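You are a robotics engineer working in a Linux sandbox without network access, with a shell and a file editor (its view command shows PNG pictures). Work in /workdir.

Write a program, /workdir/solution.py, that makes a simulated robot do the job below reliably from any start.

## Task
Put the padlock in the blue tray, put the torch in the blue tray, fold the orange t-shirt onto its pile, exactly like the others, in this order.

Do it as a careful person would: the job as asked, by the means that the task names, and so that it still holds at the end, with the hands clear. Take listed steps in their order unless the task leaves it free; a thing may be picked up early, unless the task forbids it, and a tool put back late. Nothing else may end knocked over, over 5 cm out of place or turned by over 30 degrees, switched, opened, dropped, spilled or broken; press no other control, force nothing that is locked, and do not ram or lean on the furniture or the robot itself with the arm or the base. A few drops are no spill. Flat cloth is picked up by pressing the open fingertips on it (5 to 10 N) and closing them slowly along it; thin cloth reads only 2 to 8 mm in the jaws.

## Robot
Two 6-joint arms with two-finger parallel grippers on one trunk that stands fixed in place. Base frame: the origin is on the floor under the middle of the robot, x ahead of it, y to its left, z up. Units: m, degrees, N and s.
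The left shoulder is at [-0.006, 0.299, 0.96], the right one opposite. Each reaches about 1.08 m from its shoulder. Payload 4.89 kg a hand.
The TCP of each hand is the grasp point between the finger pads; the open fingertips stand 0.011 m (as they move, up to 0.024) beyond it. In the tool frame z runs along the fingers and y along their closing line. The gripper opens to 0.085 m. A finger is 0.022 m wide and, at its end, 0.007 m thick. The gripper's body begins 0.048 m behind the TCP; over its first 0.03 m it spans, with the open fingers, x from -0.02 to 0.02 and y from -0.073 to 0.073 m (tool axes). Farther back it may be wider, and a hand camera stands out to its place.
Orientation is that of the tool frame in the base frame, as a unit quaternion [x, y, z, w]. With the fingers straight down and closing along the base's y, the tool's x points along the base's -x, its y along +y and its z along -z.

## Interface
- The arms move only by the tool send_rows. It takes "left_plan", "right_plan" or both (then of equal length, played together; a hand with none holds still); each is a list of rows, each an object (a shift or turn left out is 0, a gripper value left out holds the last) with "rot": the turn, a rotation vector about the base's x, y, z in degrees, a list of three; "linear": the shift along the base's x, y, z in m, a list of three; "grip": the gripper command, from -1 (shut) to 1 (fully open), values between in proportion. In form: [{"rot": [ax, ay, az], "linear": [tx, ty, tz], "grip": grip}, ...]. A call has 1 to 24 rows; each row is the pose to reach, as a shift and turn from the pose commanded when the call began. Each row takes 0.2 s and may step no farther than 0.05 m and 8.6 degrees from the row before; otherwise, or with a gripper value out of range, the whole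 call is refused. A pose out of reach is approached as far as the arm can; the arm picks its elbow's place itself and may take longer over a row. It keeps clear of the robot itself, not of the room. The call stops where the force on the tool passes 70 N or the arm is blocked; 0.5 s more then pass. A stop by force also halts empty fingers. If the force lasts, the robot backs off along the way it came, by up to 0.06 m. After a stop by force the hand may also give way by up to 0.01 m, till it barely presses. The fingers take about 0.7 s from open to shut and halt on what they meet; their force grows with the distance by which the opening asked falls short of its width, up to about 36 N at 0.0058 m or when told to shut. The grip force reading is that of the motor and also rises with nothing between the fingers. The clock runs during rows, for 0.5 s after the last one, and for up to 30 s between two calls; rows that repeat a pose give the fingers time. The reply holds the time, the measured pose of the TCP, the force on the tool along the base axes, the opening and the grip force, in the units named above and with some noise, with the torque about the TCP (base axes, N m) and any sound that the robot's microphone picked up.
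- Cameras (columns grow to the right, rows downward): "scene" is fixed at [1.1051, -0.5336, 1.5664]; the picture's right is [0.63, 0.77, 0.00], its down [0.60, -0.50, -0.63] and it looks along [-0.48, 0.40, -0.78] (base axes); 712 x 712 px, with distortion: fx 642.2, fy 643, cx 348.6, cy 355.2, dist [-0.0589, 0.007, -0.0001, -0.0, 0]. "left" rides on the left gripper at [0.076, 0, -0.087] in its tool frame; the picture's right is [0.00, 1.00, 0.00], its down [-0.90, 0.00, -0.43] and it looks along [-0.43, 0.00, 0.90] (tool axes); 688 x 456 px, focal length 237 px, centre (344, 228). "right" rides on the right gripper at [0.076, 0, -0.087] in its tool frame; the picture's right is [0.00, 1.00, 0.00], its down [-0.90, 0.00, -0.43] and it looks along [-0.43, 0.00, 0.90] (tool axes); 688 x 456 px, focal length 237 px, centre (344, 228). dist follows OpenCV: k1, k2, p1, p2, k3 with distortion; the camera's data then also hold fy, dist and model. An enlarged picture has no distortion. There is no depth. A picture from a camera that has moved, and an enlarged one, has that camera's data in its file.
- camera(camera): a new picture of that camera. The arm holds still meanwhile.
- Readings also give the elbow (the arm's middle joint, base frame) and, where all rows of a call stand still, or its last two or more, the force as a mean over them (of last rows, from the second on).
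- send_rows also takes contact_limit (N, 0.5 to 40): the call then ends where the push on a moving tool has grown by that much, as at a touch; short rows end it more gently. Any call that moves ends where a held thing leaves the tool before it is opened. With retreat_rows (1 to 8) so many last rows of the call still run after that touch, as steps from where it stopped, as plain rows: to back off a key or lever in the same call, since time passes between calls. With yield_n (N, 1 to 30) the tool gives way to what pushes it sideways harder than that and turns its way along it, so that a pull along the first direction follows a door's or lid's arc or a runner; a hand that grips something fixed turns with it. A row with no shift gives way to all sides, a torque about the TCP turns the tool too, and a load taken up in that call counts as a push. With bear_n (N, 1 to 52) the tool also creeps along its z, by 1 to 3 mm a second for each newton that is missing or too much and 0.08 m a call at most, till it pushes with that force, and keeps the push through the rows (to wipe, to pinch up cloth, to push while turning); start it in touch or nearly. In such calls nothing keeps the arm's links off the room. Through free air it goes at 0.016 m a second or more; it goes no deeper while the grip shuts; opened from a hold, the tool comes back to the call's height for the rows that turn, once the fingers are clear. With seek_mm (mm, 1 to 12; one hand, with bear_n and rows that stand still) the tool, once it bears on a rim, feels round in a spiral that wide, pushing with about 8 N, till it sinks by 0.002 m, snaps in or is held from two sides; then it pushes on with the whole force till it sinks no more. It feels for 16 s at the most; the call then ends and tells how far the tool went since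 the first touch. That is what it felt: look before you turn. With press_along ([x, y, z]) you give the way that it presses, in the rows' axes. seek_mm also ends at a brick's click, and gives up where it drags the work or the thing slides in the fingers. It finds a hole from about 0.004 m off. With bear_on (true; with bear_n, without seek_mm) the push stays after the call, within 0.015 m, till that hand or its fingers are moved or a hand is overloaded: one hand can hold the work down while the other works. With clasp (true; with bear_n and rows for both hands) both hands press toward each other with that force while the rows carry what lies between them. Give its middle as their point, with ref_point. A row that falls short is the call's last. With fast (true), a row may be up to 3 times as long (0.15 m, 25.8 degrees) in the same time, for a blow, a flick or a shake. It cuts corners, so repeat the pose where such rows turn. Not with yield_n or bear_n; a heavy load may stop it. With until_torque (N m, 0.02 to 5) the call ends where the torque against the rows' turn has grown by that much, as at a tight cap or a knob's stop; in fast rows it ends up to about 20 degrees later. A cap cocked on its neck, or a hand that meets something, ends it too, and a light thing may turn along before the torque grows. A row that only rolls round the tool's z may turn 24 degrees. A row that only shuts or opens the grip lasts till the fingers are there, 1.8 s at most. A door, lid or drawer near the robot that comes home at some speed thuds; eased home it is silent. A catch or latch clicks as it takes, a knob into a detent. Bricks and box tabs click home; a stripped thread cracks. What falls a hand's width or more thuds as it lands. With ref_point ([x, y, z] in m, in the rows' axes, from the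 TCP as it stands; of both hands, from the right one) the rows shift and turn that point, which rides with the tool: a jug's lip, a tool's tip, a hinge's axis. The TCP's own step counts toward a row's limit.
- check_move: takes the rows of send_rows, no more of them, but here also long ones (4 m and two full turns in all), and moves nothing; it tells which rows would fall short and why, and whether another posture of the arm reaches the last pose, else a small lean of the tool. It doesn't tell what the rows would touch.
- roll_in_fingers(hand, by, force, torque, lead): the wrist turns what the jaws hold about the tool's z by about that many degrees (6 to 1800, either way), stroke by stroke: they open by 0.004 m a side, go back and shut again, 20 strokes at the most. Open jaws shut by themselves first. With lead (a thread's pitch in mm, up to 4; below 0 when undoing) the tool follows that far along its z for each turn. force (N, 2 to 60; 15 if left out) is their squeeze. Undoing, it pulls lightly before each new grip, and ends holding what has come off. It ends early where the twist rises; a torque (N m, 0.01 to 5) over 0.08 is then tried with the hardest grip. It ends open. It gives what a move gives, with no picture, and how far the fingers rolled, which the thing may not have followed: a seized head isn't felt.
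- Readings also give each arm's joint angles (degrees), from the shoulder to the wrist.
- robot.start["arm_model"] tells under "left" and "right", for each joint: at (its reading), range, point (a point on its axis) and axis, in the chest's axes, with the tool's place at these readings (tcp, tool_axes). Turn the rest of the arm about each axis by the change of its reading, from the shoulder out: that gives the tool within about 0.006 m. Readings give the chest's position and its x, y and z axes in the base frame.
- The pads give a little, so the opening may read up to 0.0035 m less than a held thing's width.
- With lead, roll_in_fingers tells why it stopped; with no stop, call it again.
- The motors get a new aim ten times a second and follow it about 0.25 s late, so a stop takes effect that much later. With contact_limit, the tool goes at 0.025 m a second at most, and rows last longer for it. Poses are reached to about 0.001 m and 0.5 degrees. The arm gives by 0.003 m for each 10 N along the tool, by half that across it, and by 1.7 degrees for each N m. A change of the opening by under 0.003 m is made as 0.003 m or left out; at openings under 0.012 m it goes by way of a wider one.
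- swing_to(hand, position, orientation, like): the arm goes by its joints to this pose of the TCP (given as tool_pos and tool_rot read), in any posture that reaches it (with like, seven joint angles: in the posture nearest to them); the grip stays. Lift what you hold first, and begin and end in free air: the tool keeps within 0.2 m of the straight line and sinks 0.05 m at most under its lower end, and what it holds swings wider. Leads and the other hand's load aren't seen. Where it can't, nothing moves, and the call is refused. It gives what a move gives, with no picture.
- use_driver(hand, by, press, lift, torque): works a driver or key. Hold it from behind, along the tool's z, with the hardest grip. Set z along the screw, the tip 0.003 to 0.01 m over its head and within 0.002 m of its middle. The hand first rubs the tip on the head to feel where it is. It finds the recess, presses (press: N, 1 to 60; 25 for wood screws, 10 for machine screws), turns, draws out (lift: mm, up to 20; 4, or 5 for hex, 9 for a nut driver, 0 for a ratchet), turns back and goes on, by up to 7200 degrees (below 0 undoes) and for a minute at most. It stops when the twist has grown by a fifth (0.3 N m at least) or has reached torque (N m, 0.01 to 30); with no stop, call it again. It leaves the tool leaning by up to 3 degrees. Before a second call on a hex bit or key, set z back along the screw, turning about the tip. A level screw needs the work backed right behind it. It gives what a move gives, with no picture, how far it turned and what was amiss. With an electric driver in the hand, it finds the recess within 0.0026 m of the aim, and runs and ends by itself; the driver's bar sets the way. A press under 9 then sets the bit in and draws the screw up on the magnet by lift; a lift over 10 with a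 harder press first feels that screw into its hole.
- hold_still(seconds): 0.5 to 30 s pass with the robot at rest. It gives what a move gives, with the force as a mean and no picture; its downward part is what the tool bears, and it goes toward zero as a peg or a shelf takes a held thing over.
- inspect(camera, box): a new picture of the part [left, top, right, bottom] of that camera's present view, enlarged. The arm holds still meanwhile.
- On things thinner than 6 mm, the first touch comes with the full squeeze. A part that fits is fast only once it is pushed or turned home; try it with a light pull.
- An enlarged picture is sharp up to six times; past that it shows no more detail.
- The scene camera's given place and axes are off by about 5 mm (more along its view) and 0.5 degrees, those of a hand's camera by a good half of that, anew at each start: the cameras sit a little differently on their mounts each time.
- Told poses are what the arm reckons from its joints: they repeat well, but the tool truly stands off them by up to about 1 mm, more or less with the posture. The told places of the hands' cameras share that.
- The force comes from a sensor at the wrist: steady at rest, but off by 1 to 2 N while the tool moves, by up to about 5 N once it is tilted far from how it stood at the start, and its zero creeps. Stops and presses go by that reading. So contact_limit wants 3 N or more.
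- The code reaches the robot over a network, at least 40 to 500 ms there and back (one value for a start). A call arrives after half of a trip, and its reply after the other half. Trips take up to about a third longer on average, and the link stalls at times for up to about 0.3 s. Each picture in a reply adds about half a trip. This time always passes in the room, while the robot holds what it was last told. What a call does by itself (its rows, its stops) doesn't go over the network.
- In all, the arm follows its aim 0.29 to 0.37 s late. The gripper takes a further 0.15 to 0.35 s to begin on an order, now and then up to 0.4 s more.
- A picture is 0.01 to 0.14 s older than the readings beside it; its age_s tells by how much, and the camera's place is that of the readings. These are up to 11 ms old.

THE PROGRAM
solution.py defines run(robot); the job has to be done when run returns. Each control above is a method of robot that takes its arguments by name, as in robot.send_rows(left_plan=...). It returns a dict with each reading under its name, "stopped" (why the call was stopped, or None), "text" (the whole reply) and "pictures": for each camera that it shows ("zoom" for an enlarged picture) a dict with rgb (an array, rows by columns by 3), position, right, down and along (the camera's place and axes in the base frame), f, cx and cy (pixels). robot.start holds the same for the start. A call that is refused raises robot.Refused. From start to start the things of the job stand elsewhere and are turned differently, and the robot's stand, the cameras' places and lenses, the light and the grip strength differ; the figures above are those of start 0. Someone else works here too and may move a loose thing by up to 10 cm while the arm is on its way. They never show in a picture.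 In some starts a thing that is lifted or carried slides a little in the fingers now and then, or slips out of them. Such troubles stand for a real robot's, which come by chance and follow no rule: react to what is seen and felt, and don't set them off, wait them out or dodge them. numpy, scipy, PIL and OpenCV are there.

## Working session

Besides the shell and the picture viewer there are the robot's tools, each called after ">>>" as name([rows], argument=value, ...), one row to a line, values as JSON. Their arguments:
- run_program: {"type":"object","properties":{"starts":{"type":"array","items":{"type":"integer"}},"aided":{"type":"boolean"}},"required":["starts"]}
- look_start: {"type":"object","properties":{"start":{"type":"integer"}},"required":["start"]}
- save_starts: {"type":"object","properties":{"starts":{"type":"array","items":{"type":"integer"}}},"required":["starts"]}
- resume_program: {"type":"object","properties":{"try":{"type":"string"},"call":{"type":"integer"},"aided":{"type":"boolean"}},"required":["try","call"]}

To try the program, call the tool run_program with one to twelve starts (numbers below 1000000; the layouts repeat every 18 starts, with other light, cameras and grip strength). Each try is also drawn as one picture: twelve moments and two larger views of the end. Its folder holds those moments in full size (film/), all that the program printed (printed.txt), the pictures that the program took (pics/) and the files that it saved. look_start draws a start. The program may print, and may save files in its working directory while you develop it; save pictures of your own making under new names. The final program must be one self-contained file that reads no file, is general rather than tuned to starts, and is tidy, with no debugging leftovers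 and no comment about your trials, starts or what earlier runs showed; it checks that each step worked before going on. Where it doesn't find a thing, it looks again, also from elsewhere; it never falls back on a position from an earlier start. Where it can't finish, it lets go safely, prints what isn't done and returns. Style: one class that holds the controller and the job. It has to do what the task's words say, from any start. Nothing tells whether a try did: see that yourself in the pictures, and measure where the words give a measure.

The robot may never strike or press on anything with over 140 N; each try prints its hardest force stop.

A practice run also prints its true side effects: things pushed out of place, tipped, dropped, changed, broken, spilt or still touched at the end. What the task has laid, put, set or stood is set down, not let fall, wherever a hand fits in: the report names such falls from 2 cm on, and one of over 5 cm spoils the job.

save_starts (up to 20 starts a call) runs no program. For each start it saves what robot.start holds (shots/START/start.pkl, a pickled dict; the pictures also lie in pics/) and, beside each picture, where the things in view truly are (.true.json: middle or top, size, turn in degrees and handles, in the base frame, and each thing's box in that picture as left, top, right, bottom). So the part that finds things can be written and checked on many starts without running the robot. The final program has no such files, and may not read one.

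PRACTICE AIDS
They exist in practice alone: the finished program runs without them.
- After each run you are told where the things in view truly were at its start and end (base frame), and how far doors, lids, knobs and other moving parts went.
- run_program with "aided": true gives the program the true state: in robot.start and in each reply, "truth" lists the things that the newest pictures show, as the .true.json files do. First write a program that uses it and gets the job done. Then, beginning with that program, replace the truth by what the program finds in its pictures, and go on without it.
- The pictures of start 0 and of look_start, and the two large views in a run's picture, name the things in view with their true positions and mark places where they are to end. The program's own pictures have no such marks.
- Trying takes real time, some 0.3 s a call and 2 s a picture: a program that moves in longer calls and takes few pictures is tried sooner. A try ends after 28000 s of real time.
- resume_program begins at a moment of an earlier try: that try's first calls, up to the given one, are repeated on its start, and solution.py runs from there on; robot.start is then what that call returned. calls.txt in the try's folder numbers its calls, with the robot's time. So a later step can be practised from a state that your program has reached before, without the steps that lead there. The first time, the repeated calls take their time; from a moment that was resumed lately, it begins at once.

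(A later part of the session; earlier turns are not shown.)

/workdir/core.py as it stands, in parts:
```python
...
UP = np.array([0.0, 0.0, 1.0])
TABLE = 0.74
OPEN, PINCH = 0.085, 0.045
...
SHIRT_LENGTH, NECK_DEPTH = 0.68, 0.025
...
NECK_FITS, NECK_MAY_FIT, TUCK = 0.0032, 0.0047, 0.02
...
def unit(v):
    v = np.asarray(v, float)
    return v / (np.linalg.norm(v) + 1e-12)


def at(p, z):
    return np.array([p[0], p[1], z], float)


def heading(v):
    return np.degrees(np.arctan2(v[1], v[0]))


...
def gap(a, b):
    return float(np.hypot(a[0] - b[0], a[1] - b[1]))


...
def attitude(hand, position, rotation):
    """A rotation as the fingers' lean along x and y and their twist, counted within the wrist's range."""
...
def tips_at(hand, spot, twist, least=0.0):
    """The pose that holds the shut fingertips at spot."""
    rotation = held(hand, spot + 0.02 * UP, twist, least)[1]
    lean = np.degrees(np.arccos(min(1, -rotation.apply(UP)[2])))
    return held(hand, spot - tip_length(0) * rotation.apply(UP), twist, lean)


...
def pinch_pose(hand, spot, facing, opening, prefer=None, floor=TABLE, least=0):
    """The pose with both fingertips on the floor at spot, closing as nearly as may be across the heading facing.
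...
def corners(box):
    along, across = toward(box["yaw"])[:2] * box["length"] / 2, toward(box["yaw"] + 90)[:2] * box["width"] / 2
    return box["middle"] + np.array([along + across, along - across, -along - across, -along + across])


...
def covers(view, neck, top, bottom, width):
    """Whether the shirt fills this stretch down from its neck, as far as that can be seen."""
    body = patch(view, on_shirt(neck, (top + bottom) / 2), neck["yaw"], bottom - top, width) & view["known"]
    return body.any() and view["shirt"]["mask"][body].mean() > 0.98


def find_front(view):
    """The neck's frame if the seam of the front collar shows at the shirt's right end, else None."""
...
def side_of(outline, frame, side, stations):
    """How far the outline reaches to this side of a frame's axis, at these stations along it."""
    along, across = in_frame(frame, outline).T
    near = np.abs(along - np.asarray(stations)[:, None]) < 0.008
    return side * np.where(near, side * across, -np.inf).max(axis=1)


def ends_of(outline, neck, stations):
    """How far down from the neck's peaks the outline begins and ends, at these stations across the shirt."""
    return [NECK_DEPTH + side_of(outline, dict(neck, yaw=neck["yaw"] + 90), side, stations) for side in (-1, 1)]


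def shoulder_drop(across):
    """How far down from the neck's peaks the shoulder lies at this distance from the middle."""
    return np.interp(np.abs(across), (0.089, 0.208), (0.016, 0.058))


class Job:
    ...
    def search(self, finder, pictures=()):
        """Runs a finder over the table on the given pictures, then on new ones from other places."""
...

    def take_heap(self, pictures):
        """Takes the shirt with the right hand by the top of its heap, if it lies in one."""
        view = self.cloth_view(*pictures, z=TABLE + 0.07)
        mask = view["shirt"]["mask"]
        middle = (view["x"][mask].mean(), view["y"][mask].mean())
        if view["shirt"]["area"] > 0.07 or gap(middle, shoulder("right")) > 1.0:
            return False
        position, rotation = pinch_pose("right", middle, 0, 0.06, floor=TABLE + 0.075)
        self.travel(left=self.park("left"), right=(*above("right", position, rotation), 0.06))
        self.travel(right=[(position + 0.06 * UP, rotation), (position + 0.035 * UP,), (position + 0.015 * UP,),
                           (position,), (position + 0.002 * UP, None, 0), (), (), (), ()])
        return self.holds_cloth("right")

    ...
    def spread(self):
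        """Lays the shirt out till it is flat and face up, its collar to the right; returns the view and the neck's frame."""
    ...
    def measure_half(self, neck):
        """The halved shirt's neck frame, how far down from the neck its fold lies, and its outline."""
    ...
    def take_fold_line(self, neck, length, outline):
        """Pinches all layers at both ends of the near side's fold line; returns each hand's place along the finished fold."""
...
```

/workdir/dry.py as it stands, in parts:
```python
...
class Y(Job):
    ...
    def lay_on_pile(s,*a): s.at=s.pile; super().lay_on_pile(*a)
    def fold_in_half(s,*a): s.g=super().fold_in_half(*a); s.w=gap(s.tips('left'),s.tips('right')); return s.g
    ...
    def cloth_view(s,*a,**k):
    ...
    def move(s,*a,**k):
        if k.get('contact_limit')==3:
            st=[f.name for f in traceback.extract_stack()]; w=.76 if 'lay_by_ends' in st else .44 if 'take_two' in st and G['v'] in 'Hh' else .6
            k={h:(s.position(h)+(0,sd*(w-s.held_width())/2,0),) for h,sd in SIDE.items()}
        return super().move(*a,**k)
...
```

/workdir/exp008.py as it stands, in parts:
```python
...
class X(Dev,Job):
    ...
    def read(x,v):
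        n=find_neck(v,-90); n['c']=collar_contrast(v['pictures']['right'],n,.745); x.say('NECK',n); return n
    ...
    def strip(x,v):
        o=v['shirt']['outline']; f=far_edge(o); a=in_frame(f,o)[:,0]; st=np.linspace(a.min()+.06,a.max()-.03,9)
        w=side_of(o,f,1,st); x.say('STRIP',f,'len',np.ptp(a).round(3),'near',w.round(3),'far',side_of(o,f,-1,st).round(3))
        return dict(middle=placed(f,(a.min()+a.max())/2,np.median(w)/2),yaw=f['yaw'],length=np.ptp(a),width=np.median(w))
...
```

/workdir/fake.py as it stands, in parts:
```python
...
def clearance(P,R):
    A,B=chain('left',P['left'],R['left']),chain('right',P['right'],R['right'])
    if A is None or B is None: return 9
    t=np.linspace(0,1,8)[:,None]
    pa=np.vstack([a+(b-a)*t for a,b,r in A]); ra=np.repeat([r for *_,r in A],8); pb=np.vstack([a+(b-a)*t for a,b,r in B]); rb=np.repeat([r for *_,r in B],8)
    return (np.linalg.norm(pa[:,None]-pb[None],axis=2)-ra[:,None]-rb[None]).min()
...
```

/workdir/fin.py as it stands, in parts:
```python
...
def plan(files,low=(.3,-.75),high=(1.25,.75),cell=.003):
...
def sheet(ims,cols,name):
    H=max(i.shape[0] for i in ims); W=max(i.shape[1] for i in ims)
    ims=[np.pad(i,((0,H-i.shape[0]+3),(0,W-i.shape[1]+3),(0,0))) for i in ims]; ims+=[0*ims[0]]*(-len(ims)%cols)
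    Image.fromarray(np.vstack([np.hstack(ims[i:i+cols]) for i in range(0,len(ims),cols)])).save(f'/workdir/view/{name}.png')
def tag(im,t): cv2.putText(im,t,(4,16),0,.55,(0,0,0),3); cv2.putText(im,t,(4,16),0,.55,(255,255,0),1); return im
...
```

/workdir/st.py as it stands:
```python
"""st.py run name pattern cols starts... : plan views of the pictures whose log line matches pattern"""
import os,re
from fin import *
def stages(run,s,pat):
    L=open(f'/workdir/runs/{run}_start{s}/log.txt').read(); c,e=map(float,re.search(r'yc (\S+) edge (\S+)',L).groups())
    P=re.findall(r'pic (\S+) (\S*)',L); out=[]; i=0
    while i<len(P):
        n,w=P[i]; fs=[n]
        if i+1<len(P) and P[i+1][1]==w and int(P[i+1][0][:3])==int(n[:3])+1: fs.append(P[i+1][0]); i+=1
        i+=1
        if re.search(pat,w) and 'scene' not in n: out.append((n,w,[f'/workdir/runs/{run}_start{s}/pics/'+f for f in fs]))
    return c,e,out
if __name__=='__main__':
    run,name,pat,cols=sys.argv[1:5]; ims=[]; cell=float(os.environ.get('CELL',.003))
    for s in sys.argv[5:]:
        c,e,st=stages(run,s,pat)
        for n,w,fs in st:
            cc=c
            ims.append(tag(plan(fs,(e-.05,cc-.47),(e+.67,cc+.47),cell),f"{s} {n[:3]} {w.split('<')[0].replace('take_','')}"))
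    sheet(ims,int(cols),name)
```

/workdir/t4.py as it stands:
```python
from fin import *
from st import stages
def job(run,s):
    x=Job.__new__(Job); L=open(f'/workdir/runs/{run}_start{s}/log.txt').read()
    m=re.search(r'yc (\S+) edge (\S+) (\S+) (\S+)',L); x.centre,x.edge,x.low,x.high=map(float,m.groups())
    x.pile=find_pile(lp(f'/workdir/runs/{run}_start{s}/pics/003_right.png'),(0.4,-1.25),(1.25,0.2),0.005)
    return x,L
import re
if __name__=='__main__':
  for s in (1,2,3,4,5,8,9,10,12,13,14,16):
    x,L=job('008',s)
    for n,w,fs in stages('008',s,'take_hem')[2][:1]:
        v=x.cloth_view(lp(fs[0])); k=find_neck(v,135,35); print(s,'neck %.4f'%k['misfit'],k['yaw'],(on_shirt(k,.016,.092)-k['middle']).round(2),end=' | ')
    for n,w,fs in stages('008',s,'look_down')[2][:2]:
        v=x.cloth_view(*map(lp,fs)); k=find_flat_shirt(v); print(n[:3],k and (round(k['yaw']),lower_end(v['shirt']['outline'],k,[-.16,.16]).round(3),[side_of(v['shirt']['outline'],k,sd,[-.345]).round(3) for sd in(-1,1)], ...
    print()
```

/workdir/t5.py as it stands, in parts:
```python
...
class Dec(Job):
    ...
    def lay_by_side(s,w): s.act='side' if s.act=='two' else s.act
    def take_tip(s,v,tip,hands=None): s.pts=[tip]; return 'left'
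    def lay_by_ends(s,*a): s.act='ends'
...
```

View /workdir/view/ba20.png

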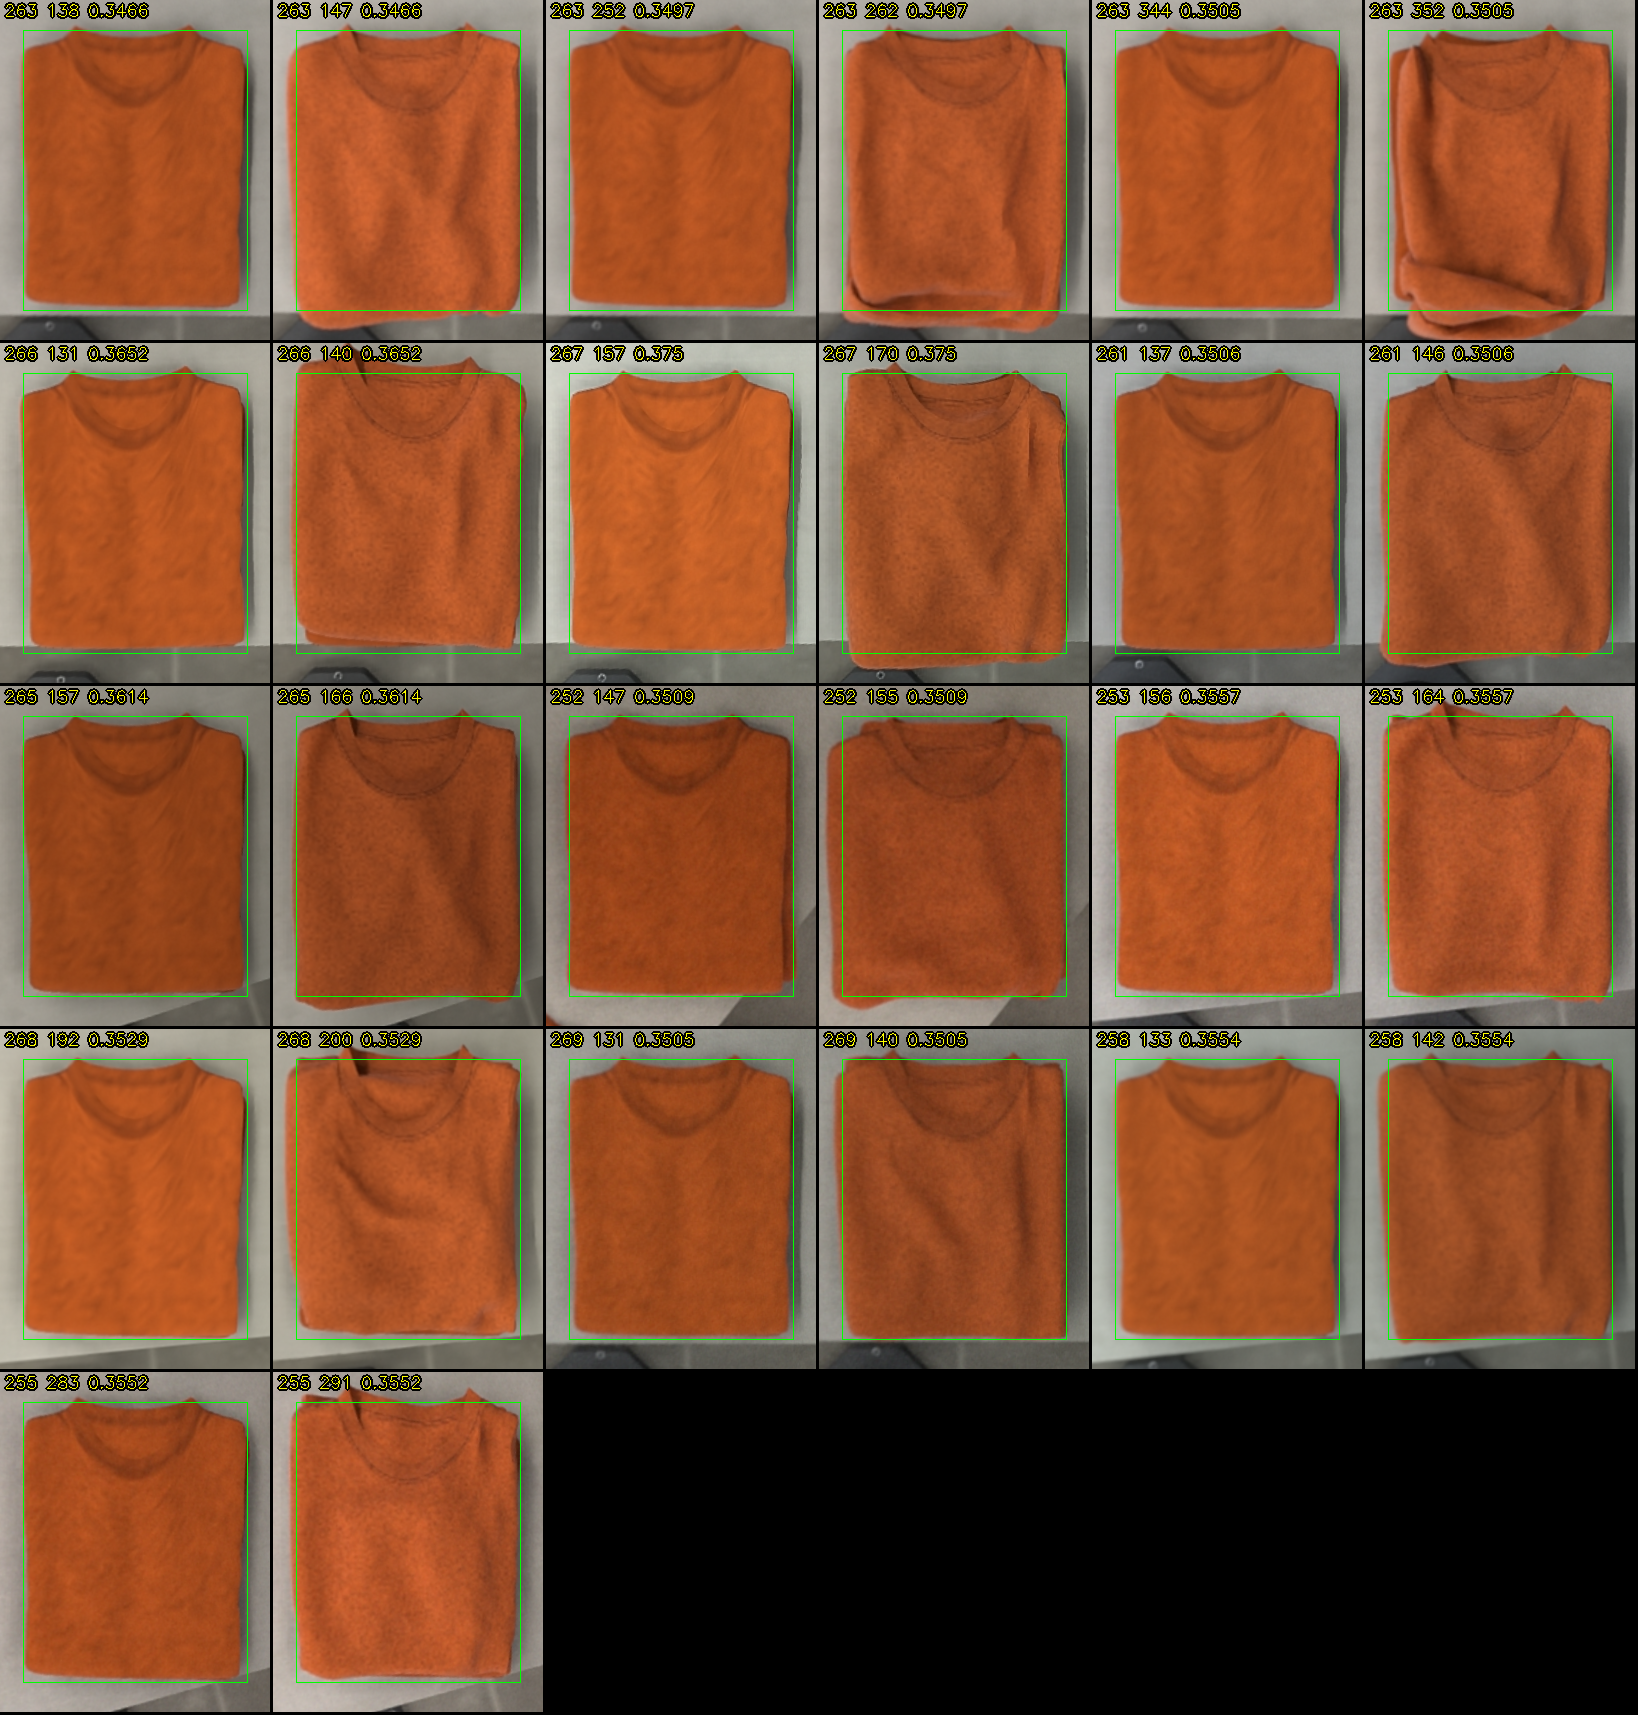

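```bash
cd /workdir; cat > hw.py <<'E'
import sys,re,glob,numpy as np
for run in sys.argv[1:]:
  for d in sorted(glob.glob(f'runs/{run}_start*')):
    L=open(d+'/log.txt').read(); s=d[-3:]
    m=re.search(r'yc (\S+) edge (\S+) (\S+) (\S+)',L)
    if not m: continue
    c,e,lo,hi=map(float,m.groups())
    for g in re.finditer(r'pinch<fold_in_half.*?l (\[.*?\]).*?w(\S+) \| r (\[.*?\]).*?w(\S+)\n(.*\n)(.*\n)(.*\n)',L):
        l,r=np.array(eval(g.group(1))),np.array(eval(g.group(3)))
        if float(g.group(2))>20: print(s,'e%.2f'%e,l,r,'MISS',g.group(5)[70:150].strip()); continue
        rest=L[g.end():]; H=re.search(r'HALF (\[.*?\]) (\S+) (\S+) (\S+)',rest); E=re.search(r'ERROR (\S+)',rest)
        print(s,'e%.2f c%.2f lo%.2f hi%.2f'%(e,c,lo,hi),l,r,'w%.3f'%np.linalg.norm((l-r)[:2]),H and (H.group(1),H.group(4)),E and E.group(1),'MEET' if 'meet' in g.group(6) else '')
E
python3 hw.py 020 015 | awk '!s[$1$6$7$8]++'; cat rg.py | head -60
```

```text
252 e0.60 c-0.26 lo-0.73 hi0.15 [ 0.636 -0.283  0.767] [ 0.984 -0.297  0.769] w0.348 ('[0.8154, -0.2031]', '0.3509') 0.0188 
253 e0.50 c0.00 lo-0.45 hi0.46 [ 0.979 -0.034  0.768] [0.606 0.005 0.766] w0.375 ('[0.7688, -0.0157]', '0.3557') 0.013 
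255 e0.46 c-0.00 lo-0.50 hi0.41 [ 0.977 -0.048  0.767] [ 0.551 -0.003  0.766] w0.428 ('[0.7003, -0.0505]', '0.3552') 0.0136 
256 e0.55 [ 0.927 -0.123  0.821] [ 0.602 -0.096  0.812] MISS w 1 (row 1: the arm would meet the other arm; short by 0.009 m and 2.0 degrees)'
256 e0.55 [ 0.925 -0.122  0.822] [ 0.602 -0.097  0.811] MISS w 1 (row 1: the arm would meet the other arm; short by 0.01 m and 2.0 degrees)']
256 e0.55 [ 0.926 -0.093  0.883] [ 0.608 -0.128  0.88 ] MISS the other arm); the commanded pose is now the measured one']
256 e0.55 [ 0.927 -0.094  0.882] [ 0.609 -0.129  0.879] MISS the other arm); the commanded pose is now the measured one']
256 e0.55 [ 0.926 -0.093  0.884] [ 0.609 -0.13   0.88 ] MISS the other arm); the commanded pose is now the measured one']
256 e0.55 [ 0.927 -0.096  0.878] [ 0.61  -0.126  0.875] MISS the other arm); the commanded pose is now the measured one']
256 e0.55 [ 0.926 -0.095  0.884] [ 0.608 -0.127  0.88 ] MISS the other arm); the commanded pose is now the measured one']
258 e0.55 [ 0.924 -0.131  0.819] [ 0.596 -0.11   0.811] MISS w 1 (row 1: the arm would meet the other arm; short by 0.006 m and 1.0 degrees)'
258 e0.55 c-0.10 lo-0.62 hi0.31 [ 0.928 -0.133  0.768] [ 0.596 -0.108  0.766] w0.333 ('[0.7965, -0.061]', '0.3554') 0.0104 
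261 e0.55 c0.09 lo-0.35 hi0.55 [1.014 0.031 0.768] [0.632 0.14  0.767] w0.397 ('[0.775, 0.0175]', '0.3506') 0.018 
263 e0.55 c0.04 lo-0.40 hi0.51 [0.998 0.005 0.768] [0.649 0.066 0.767] w0.354 ('[0.8177, 0.019]', '0.3466') 0.026 
263 e0.55 c0.04 lo-0.40 hi0.51 [0.996 0.002 0.767] [0.644 0.04  0.767] w0.354 ('[0.8155, 0.0145]', '0.3497') 0.028 
263 e0.55 c0.04 lo-0.40 hi0.51 [1.002 0.004 0.768] [0.65  0.067 0.767] w0.358 ('[0.8198, 0.0175]', '0.3505') None 
265 e0.46 c-0.10 lo-0.61 hi0.31 [ 0.92  -0.138  0.767] [ 0.543 -0.124  0.766] w0.377 ('[0.7146, -0.0565]', '0.3614') 0.018 
266 e0.60 c0.08 lo-0.36 hi0.56 [1.02  0.054 0.769] [0.67  0.118 0.766] w0.356 ('[0.8184, 0.0465]', '0.3652') 0.03 MEET
267 e0.60 c0.08 lo-0.40 hi0.55 [1.023 0.053 0.767] [0.666 0.098 0.767] w0.360 ('[0.8069, 0.0315]', '0.375') 0.022 
268 e0.60 c0.08 lo-0.36 hi0.65 [1.02  0.056 0.768] [0.675 0.124 0.767] w0.352 ('[0.8214, 0.048]', '0.3529') 0.0121 MEET
269 e0.55 c0.08 lo-0.36 hi0.66 [1.023 0.06  0.768] [0.651 0.11  0.767] w0.375 ('[0.7926, 0.013]', '0.3505') 0.0085 
236 e0.50 c-0.05 lo-0.56 hi0.36 [ 0.959 -0.082  0.768] [ 0.583 -0.041  0.767] w0.378 None None 
237 e0.45 c-0.01 lo-0.50 hi0.40 [ 0.968 -0.038  0.769] [0.562 0.01  0.767] w0.409 ('[0.7106, -0.0507]', '0.3533') 0.0165 
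238 e0.55 c-0.11 lo-0.61 hi0.30 [ 0.931 -0.132  0.768] [ 0.598 -0.108  0.767] w0.334 ('[0.7815, -0.069]', '0.3577') None 
242 e0.45 c-0.10 lo-0.59 hi0.31 [ 0.928 -0.125  0.768] [ 0.552 -0.085  0.766] w0.378 ('[0.7009, -0.0492]', '0.3466') 0.0048 
244 e0.45 c0.03 lo-0.41 hi0.50 [ 0.964 -0.007  0.768] [0.551 0.046 0.767] w0.416 ('[0.6864, -0.0557]', '0.3496') 0.0106 
246 e0.45 c0.08 lo-0.36 hi0.60 [0.964 0.043 0.768] [0.541 0.102 0.767] w0.427 ('[0.6873, -0.063]', '0.3551') 0.0182 
from fake import *
import core,traceback,os
os.chdir('/tmp')
class F(Fake):
    def state(s):
        o=super().state()
        for h in HANDS:
            if s.w[h]<.001: o[h+'_gripper_width']=s.hw
        return o
rng=np.random.default_rng(0)
for no in sorted(LAY):
  for name,end in (('padlock',1),('torch',-1)):
   for count in (0,2):
    F.hw=0; f=F(); f.Refused=KeyError; x=Job(f); setup(x,no); x.picture=lambda c:None
    tray=x.tray; th=dict(middle=tray['middle']+(rng.uniform(-.15,.05),-rng.uniform(.13,.3)),yaw=rng.uniform(-180,180))
    core.find_tray=lambda *a:tray; core.refit_tray=lambda *a:tray; core.find_thing=lambda *a:th
    f.hw=x.holds(name,th)[count==2]['width']
    try: x.put_in_tray(name,end,count)
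    except Setback as e: r=str(e)
    if 'not in the tray' not in r or f.warn: print(no,name,count,r,f.warn[:2],th,tray)
print('ok')
# halving lift
for e in (.45,.5):
 for y in (.0,.08,.14):
  for ax in (.24,.28,.32):
   for low in (-.45,-.33):
    f=F(); F.hw=.003; f.Refused=KeyError; x=Job(f); setup(x,3); x.edge=e; x.low=low; x.high=.55; x.centre=y
    HALF=[(0,.025),(.042,.019),(.076,0),(.089,.016),(.208,.058),(.358,.168),(.285,.303),(.235,.283),(.235,.675)]
    SH=np.array(HALF+[(-u,v) for u,v in HALF[:0:-1]]+[HALF[0]])
    o=trace(np.column_stack([e+ax+SH[:,0],y-.35+SH[:,1]]),.003)
    try: x.fold_in_half(dict(shirt=dict(outline=o)),dict(middle=np.array([e+ax,y-.325]),yaw=-90.))
    except Setback as s: print('SB',s)
    if f.warn: print(e,y,ax,low,min(f.warn,key=lambda w:w[2] if w[1]=='clear' else -1))
```

```bash
cd /workdir; cat > hv.py <<'E'
"""hv.py name cols run_start...: every flat view before halving and every half view"""
from fin import *
import re
ims=[]
for rs in sys.argv[3:]:
    run,s=rs.split('_'); L=open(f'runs/{run}_start{s}/log.txt').read(); d=f'runs/{run}_start{s}/pics/'
    for g in re.finditer(r'pic (\S+_left.png) look_down<measure_half.*\n.*pic (\S+)',L):
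        a,b=g.groups(); F=re.findall(r'pic (\S+_left.png) look_down<spread.*\n.*pic (\S+)',L[:g.start()])
        if F:
            fa,fb=F[-1]; m=(lp(d+fa)['position'][:2]+lp(d+fb)['position'][:2])/2; ims.append(tag(plan([d+fa,d+fb],m-(.36,.42),m+(.40,.42),.002),f'{s} {fa[:3]}'))
        m=(lp(d+a)['position'][:2]+lp(d+b)['position'][:2])/2; ims.append(tag(plan([d+a,d+b],m-(.36,.26),m+(.40,.26),.002),f'{s} {a[:3]}'))
sheet(ims,int(sys.argv[2]),sys.argv[1])
E
python3 hv.py hv 4 020_263 020_266 020_267 020_258; grep -A3 "take_fold_line" runs/020_start263/log.txt | cut -c1-220 | grep -v "^--" | head -50; ls runs/020_start263/pics | grep scene
```

```text
[ 2167] t=229.1 pinch<take_fold_line<fold_onto_pile<fold_shirt n=19 | l [0.684, 0.322, 0.768] F[0.8, -0.7, 8.8] w4.1 | r [0.683, 0.062, 0.768] F[-0.3, 0.2, 8.6] w6.7
[ 2265] t=234.7 haul<guide<lay_on_pile<fold_onto_pile n=24 | l [0.591, -0.318, 1.296] F[3.0, -3.9, -0.6] w3.5 | r [0.853, -0.336, 1.301] F[-2.3, -0.7, 0.7] w6.5
[ 2380] t=241.2 haul<guide<lay_on_pile<fold_onto_pile n=24 | l [0.596, -0.311, 0.88] F[1.9, -1.4, -0.2] w3.5 | r [0.868, -0.32, 0.883] F[-1.1, 0.1, 0.0] w6.5
[ 2433] t=243.7 haul<guide<lay_on_pile<fold_onto_pile n=4 | l [0.596, -0.388, 0.817] F[1.3, -0.6, 0.9] w3.5 | r [0.868, -0.397, 0.819] F[-1.8, 1.2, -0.1] w6.5
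[ 5099] t=495.1 pinch<take_fold_line<fold_onto_pile<fold_shirt n=19 | l [0.685, 0.322, 0.768] F[0.1, 0.0, 8.5] w7.6 | r [0.681, 0.06, 0.768] F[-1.0, -0.1, 7.6] w3.2
[ 5153] t=498.0 take_fold_line<fold_onto_pile<fold_shirt n=3 | r [0.68, 0.06, 0.795] F[-1.0, -0.9, 0.5] w44.3
[ 5192] t=500.8 pinch<take_fold_line<fold_onto_pile<fold_shirt n=10 | r [0.68, 0.072, 0.768] F[-0.7, -0.1, 8.0] w5.1
[ 5248] t=506.4 haul<guide<lay_on_pile<fold_onto_pile n=24 | l [0.589, -0.318, 1.296] F[1.8, -4.4, -1.2] w3.2 | r [0.846, -0.336, 1.301] F[-2.2, -0.9, 0.8] w3.2
[ 5330] t=512.0 haul<guide<lay_on_pile<fold_onto_pile n=24 | l [0.594, -0.311, 0.88] F[0.7, -2.5, -0.8] w3.2 | r [0.856, -0.32, 0.883] F[-0.6, 0.2, 0.5] w3.2
[ 5358] t=513.6 haul<guide<lay_on_pile<fold_onto_pile n=4 | l [0.596, -0.388, 0.816] F[0.7, -1.3, 1.1] w3.2 | r [0.856, -0.397, 0.819] F[-1.1, 0.1, 0.5] w3.2
[ 7073] t=721.2 pinch<take_fold_line<fold_onto_pile<fold_shirt n=19 | l [0.691, 0.327, 0.768] F[-0.0, -0.8, 8.5] w3.5 | r [0.686, 0.064, 0.768] F[0.2, -0.0, 7.9] w5.9
[ 7132] t=726.8 haul<guide<lay_on_pile<fold_onto_pile n=24 | l [0.591, -0.319, 1.296] F[2.3, -4.1, -0.7] w3.2 | r [0.858, -0.335, 1.301] F[-1.7, -0.9, 0.6] w3.2
[ 7230] t=732.5 haul<guide<lay_on_pile<fold_onto_pile n=24 | l [0.597, -0.312, 0.88] F[0.8, -2.1, 0.0] w3.2 | r [0.871, -0.321, 0.882] F[-0.6, 0.0, 0.0] w3.2
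[ 7261] t=734.1 haul<guide<lay_on_pile<fold_onto_pile n=4 | l [0.598, -0.387, 0.816] F[1.2, -1.1, 1.0] w3.2 | r [0.872, -0.398, 0.819] F[-0.9, -0.1, 0.0] w3.2
000_scene.json
000_scene.png
148_scene.json
148_scene.png
263_scene.json
263_scene.png
```

View /workdir/view/hv.png

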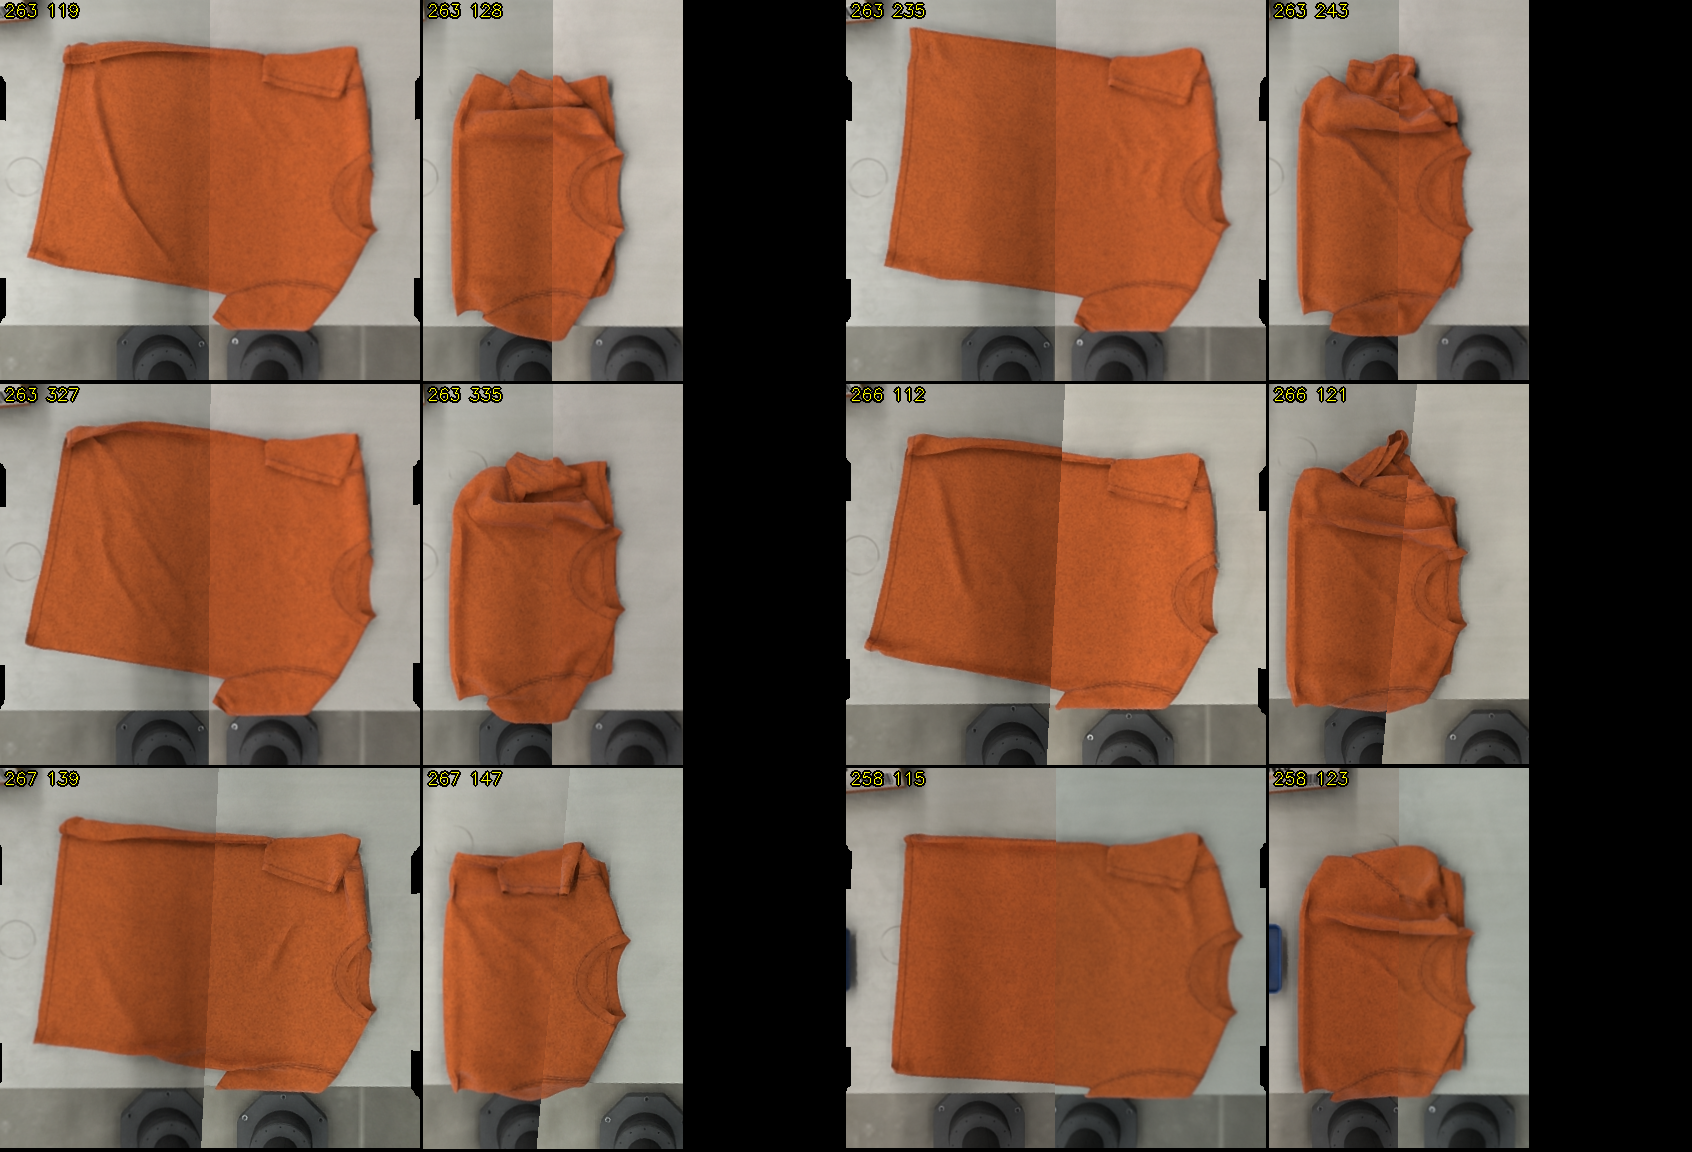

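```bash
cd /workdir; cat > fl.py <<'E'
import sys,re,glob,numpy as np
for d in sorted(glob.glob('runs/0*_start*')):
    try: L=open(d+'/log.txt').read()
    except: continue
    for g in re.finditer(r'pinch<take_fold_line.*?l \[.*?F(\[.*?\]) w(\S+) \| r .*?F(\[.*?\]) w(\S+)\n',L):
        rest=L[g.end():]; k=rest.find('lay_on_pile')
        if k<0: continue
        re2=re.findall(r'pinch<take_fold_line.*? w(\S+)\n',rest[:k]); lift=re.findall(r'guide<lay_on_pile.*?w(\S+) \| r .*?w(\S+)\n',rest)[:3]
        E=re.search(r'ERROR (\S+)',rest); H=re.findall(r'HALF .*? (\S+)\n',L[:g.start()])
        print(d[5:],H[-1:],'L',g.group(2),eval(g.group(1))[2],'R',g.group(4),eval(g.group(3))[2],re2,lift,E and E.group(1))
E
python3 fl.py
```

```text
012_start185 ['True'] L 5.6 6.6 R 6.8 9.8 [] [('2.9', '6.5'), ('2.9', '6.5'), ('2.9', '6.5')] None
012_start191 ['True'] L 4.6 10.5 R 4.6 7.1 [] [('3.5', '3.8'), ('3.5', '3.8'), ('3.5', '3.8')] None
013_start202 ['0.3576'] L 3.2 7.7 R 8.4 7.5 [] [('3.2', '7.6'), ('3.2', '7.6'), ('3.2', '7.6')] 0.0205
013_start203 ['0.3581'] L 6.6 8.5 R 6.6 8.7 [] [('4.3', '6.2'), ('4.3', '6.2'), ('3.9', '6.2')] None
014_start216 ['0.3525'] L 6.0 7.3 R 3.2 9.5 [] [('2.8', '3.2'), ('2.8', '3.2')] None
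014_start217 ['0.3755'] L 3.6 7.2 R 4.8 7.4 [] [('3.6', '4.8'), ('3.6', '4.8'), ('3.1', '4.8')] 0.033
014_start217 ['0.3633'] L 7.7 7.1 R 7.7 9.3 [] [('2.9', '6.7')] None
014_start219 ['0.3626'] L 3.6 10.6 R 2.3 10.3 [] [('3.1', '2.3'), ('3.1', '2.3'), ('3.1', '2.3')] 0.0734
014_start220 ['0.3631'] L 4.9 10.8 R 6.5 9.6 [] [('4.2', '5.7'), ('4.2', '5.7'), ('4.2', '5.7')] 0.0185
014_start225 ['0.3562'] L 5.5 7.9 R 7.3 9.6 [] [('3.3', '6.4'), ('3.3', '6.4'), ('3.3', '6.4')] 0.0205
014_start230 ['0.3638'] L 4.0 10.0 R 3.2 9.7 [] [('3.6', '3.2'), ('3.2', '3.2'), ('3.2', '3.2')] 0.0828
014_start231 ['0.358'] L 3.2 7.3 R 4.5 8.3 [] [('3.2', '4.5'), ('3.2', '4.5'), ('3.2', '4.5')] 0.0225
015_start237 ['0.3533'] L 4.4 9.7 R 8.8 8.9 [] [('3.2', '4.4'), ('3.2', '4.4'), ('3.2', '4.4')] 0.0165
015_start238 ['0.3577'] L 3.3 8.4 R 5.5 12.7 [] [('2.4', '4.0'), ('2.0', '4.0'), ('2.0', '4.0')] None
015_start242 ['0.3466'] L 6.5 9.6 R 6.0 8.0 [] [('4.4', '4.4'), ('4.1', '4.4'), ('4.4', '4.4')] 0.0048
015_start244 ['0.3496'] L 3.4 12.2 R 6.5 8.8 [] [('3.0', '5.7'), ('3.0', '5.7'), ('3.0', '5.7')] 0.0106
015_start246 ['0.3551'] L 6.0 10.6 R 3.6 9.3 ['6.0'] [('4.8', '4.8'), ('4.8', '4.8'), ('4.8', '4.8')] 0.0182
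020_start252 ['0.3509'] L 5.7 8.5 R 5.2 8.8 [] [('4.4', '4.7'), ('4.4', '4.7'), ('4.4', '4.4')] 0.0188
020_start253 ['0.3557'] L 5.9 8.8 R 7.3 7.6 [] [('4.5', '6.4'), ('4.5', '5.6'), ('4.5', '5.6')] 0.013
020_start255 ['0.3552'] L 7.2 7.5 R 5.6 10.0 [] [('1.9', '4.3'), ('1.9', '4.3'), ('1.9', '4.3')] 0.0136
020_start258 ['0.3554'] L 6.4 9.3 R 6.8 8.1 [] [('5.2', '5.2'), ('4.8', '4.8'), ('4.8', '4.8')] 0.0104
020_start261 ['0.3506'] L 3.9 8.5 R 4.8 9.4 [] [('3.7', '4.8'), ('3.7', '4.8'), ('3.7', '4.8')] 0.018
020_start263 ['0.3466'] L 4.1 8.8 R 6.7 8.6 [] [('3.5', '6.5'), ('3.5', '6.5'), ('3.5', '6.5')] 0.026
020_start263 ['0.3497'] L 7.6 8.5 R 3.2 7.6 ['5.1'] [('3.2', '3.2'), ('3.2', '3.2'), ('3.2', '3.2')] 0.028
020_start263 ['0.3505'] L 3.5 8.5 R 5.9 7.9 [] [('3.2', '3.2'), ('3.2', '3.2'), ('3.2', '3.2')] None
020_start265 ['0.3614'] L 6.0 10.5 R 7.2 8.3 [] [('3.2', '4.8'), ('3.2', '4.8'), ('3.2', '4.8')] 0.018
020_start266 ['0.3652'] L 2.9 8.6 R 8.0 10.4 [] [('2.5', '5.5'), ('2.5', '5.5'), ('2.5', '5.5')] 0.03
020_start267 ['0.375'] L 6.9 6.7 R 3.7 13.0 ['3.2', '5.5'] [('3.2', '4.4'), ('3.2', '4.4'), ('3.2', '4.4')] 0.022
020_start268 ['0.3529'] L 4.1 6.9 R 7.2 8.5 [] [('3.5', '6.4'), ('3.5', '6.1'), ('3.5', '6.1')] 0.0121
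020_start269 ['0.3505'] L 8.6 9.1 R 5.5 11.8 [] [('4.7', '4.7'), ('4.3', '4.7'), ('4.3', '4.7')] 0.0085
```

```bash
cd /workdir; cat xp.py | head -40; cat > cl.py <<'E'
from fake import *
cases=[('256 X',(.927,-.129),(.602,-.096)),('258 X',(.924,-.134),(.596,-.11)),('258 ok',(.928,-.133),(.596,-.108)),('238 ok',(.931,-.132),(.598,-.108)),('266 X',(1.02,.054),(.67,.118)),('268 x',(1.02,.056),(.675,.124)),('263 ok',(.998,.005),(.649,.066)),('267 ok',(1.023,.053),(.666,.098)),('269 ok',(1.023,.06),(.651,.11)),('261 ok',(1.014,.031),(.632,.14)),('253',(.979,-.034),(.606,.005))]
for n,l,r in cases:
    l,r=np.array(l),np.array(r); out=[]
    for nl in (0,12,24,36):
        yaw=heading(l-r); w=gap(l,r); fl=int(np.interp(w,(.33,.38),(16,36)))
        a=pinch_pose('left',l+.008*unit(l-r),yaw,PINCH,least=fl); b=pinch_pose('right',r,yaw,PINCH,least=nl)
        cs=[clearance(dict(left=a[0]+z*UP,right=b[0]+z*UP),dict(left=a[1],right=b[1])) for z in (0,.05)]
        a2=tips_at('left',at(r+(w+.011)*unit(l-r),TABLE+.06),yaw,fl); b2=tips_at('right',at(r,TABLE+.06),yaw,nl)
        cs.append(clearance(dict(left=a2[0],right=b2[0]),dict(left=a2[1],right=b2[1])))
        out.append(np.round(cs,3).tolist())
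    print(n,fl,attitude('left',*a).round(),attitude('left',*a2).round(),out)
E
python3 cl.py
```

```text
"""xp.py lean height step: builds a push experiment as solution.py"""
import sys
lean,height,step,retreat=sys.argv[1:5]
s=open('core_015.py').read()
s=s.replace('25 * loaded',f'{lean} * loaded').replace('(0.004 if loaded else PILE_HEIGHT)',f'({height} if loaded else PILE_HEIGHT)').replace('            self.move(0.025, right=way)\n',f'            self.move({step}, right=way, rest={retreat})\n')
s=s.replace('shares = np.linspace(0, 1, 9)','shares = np.linspace(0, 1, int(length / 0.035) + 2)').replace('spots[4]','spots[len(spots) // 2]')
s+=open('devtail.py').read().replace('@LIMIT@','3000')
s+='''
def truth(x,tag):
    for c in ('right',):
        o=x.robot.camera(camera=c)
        for t in o.get('truth') or []:
            if 't-shirt' in t['name']: print(tag,c,{k:v for k,v in t.items() if k in ('name','centre','yaw','corners','neck')},file=open('tr.txt','a'))
def run(robot):
    x=X(robot); x.edge=.4475; x.loaded=True
    x.look_at_pile(dict(middle=np.array([.685,-.38]),yaw=-12.5,length=.35,width=.28)); truth(x,0)
    for k,d in enumerate(((0,-.1),(.09,-.02),(0,-.1))):
        x.look_at_pile(x.slide_pile(dict(middle=x.pile['middle']+d,yaw=x.pile['yaw']))); truth(x,k+1)
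'''
open('solution.py','w').write(s)
256 X 16 [44. -4. -6.] [ 41. -25.  -6.] [[-0.005, -0.005, 0.044], [0.009, 0.009, 0.063], [0.028, 0.028, 0.08], [0.045, 0.045, 0.096]]
258 X 16 [44. -3. -4.] [ 41. -26.  -4.] [[-0.001, -0.001, 0.054], [0.012, 0.012, 0.072], [0.032, 0.032, 0.089], [0.048, 0.048, 0.105]]
258 ok 17 [ 40. -10. -14.] [ 41. -26.  -4.] [[0.023, 0.023, 0.056], [0.038, 0.038, 0.073], [0.057, 0.057, 0.09], [0.073, 0.073, 0.104]]
238 ok 17 [ 40. -10. -14.] [ 42. -26.  -4.] [[0.024, 0.024, 0.056], [0.038, 0.038, 0.074], [0.058, 0.058, 0.091], [0.074, 0.074, 0.105]]
266 X 26 [ 37.  -7. -10.] [ 43. -16. -10.] [[0.032, 0.032, 0.015], [0.049, 0.049, 0.033], [0.022, 0.021, 0.049], [0.0, -0.004, 0.064]]
268 x 24 [ 35.  -7. -11.] [ 45. -17. -11.] [[0.033, 0.033, 0.006], [0.045, 0.045, 0.023], [0.019, 0.018, 0.038], [-0.003, -0.007, 0.053]]
263 ok 25 [ 36.  -6. -10.] [ 41. -18. -10.] [[0.034, 0.034, 0.023], [0.052, 0.052, 0.043], [0.036, 0.036, 0.06], [0.01, 0.008, 0.076]]
267 ok 27 [39. -5. -7.] [ 48. -18.  -7.] [[0.034, 0.034, 0.019], [0.051, 0.051, 0.036], [0.032, 0.032, 0.052], [0.006, 0.004, 0.068]]
269 ok 34 [38. -5. -8.] [ 47. -17.  -8.] [[0.052, 0.052, 0.033], [0.045, 0.047, 0.049], [0.017, 0.017, 0.064], [-0.009, -0.012, 0.079]]
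261 ok 36 [ 35. -10. -16.] [ 44. -18. -16.] [[0.029, 0.029, 0.045], [0.008, 0.011, 0.058], [-0.025, -0.027, 0.071], [-0.044, -0.054, 0.083]]
253 34 [38. -4. -6.] [ 41. -20.  -6.] [[0.054, 0.054, 0.059], [0.072, 0.072, 0.079], [0.053, 0.055, 0.096], [0.029, 0.028, 0.112]]
```

```bash
cd /workdir; cat > sv.py <<'E'
"""sv.py name cols run_start[:from:to]...: every view of spread, with what lies_flat measures"""
from t4 import *
ims=[]
for rs in sys.argv[3:]:
    rs,*rg=rs.split(':'); run,s=rs.split('_'); x,L=job(run,s); d=f'runs/{run}_start{s}/pics/'
    x.pile=dict(x.pile,middle=x.pile['middle']-(0,corners(x.pile)[:,1].max()-x.low))
    for g in re.finditer(r'pic (\S+_left.png) look_down<spread.*\n.*pic (\S+).*\n(.*)',L):
        a,b,nx=g.groups()
        if rg and not int(rg[0])<=int(a[:3])<=int(rg[1]): continue
        ps=[lp(d+a),lp(d+b)]; v=dict(x.cloth_view(*ps),pictures=dict(right=ps[1])); f=find_front(v); more=''
        if f:
            o=v['shirt']['outline']; t,bb=ends_of(o,f,(-.15,.15)); lost=SHIRT_LENGTH-shoulder_drop(.15)-(bb-t)-(0,TUCK/2)
            more=f"l{lost[0]*1e3:.0f},{lost[1]*1e3:.0f} u{side_of(o,f,1,[-.11])[0]*1e3:.0f} cov{int(covers(v,f,.08,.63,.41))}"
        im=v['rgb'].copy(); im[~v['seen']]//=3; P=lambda p:tuple(np.rint((p-v['low'])/v['cell'])[::-1].astype(int).tolist())
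        m=P(np.array([x.edge,x.centre])); im=im[20:280,max(0,m[0]-185):m[0]+185][::-1,::-1]
        w=re.search(r't=\S+ (\S+)',nx); w=[k for k in ('take_two','take_heap','take_tip','fold_in_half') if w and k in w.group(1)]
        im=tag(cv2.resize(np.ascontiguousarray(im),None,fx=.75,fy=.75,interpolation=cv2.INTER_AREA),f"{s} {a[:3]} {''.join(w)[5:]}")
        cv2.putText(im,more,(4,im.shape[0]-3),0,.45,(255,255,0),1); ims.append(im)
sheet(ims,int(sys.argv[2]),sys.argv[1])
E
python3 sv.py sv 6 020_255:90:300 020_266:175:330 020_268:90:180
```

```text
(no output)
```

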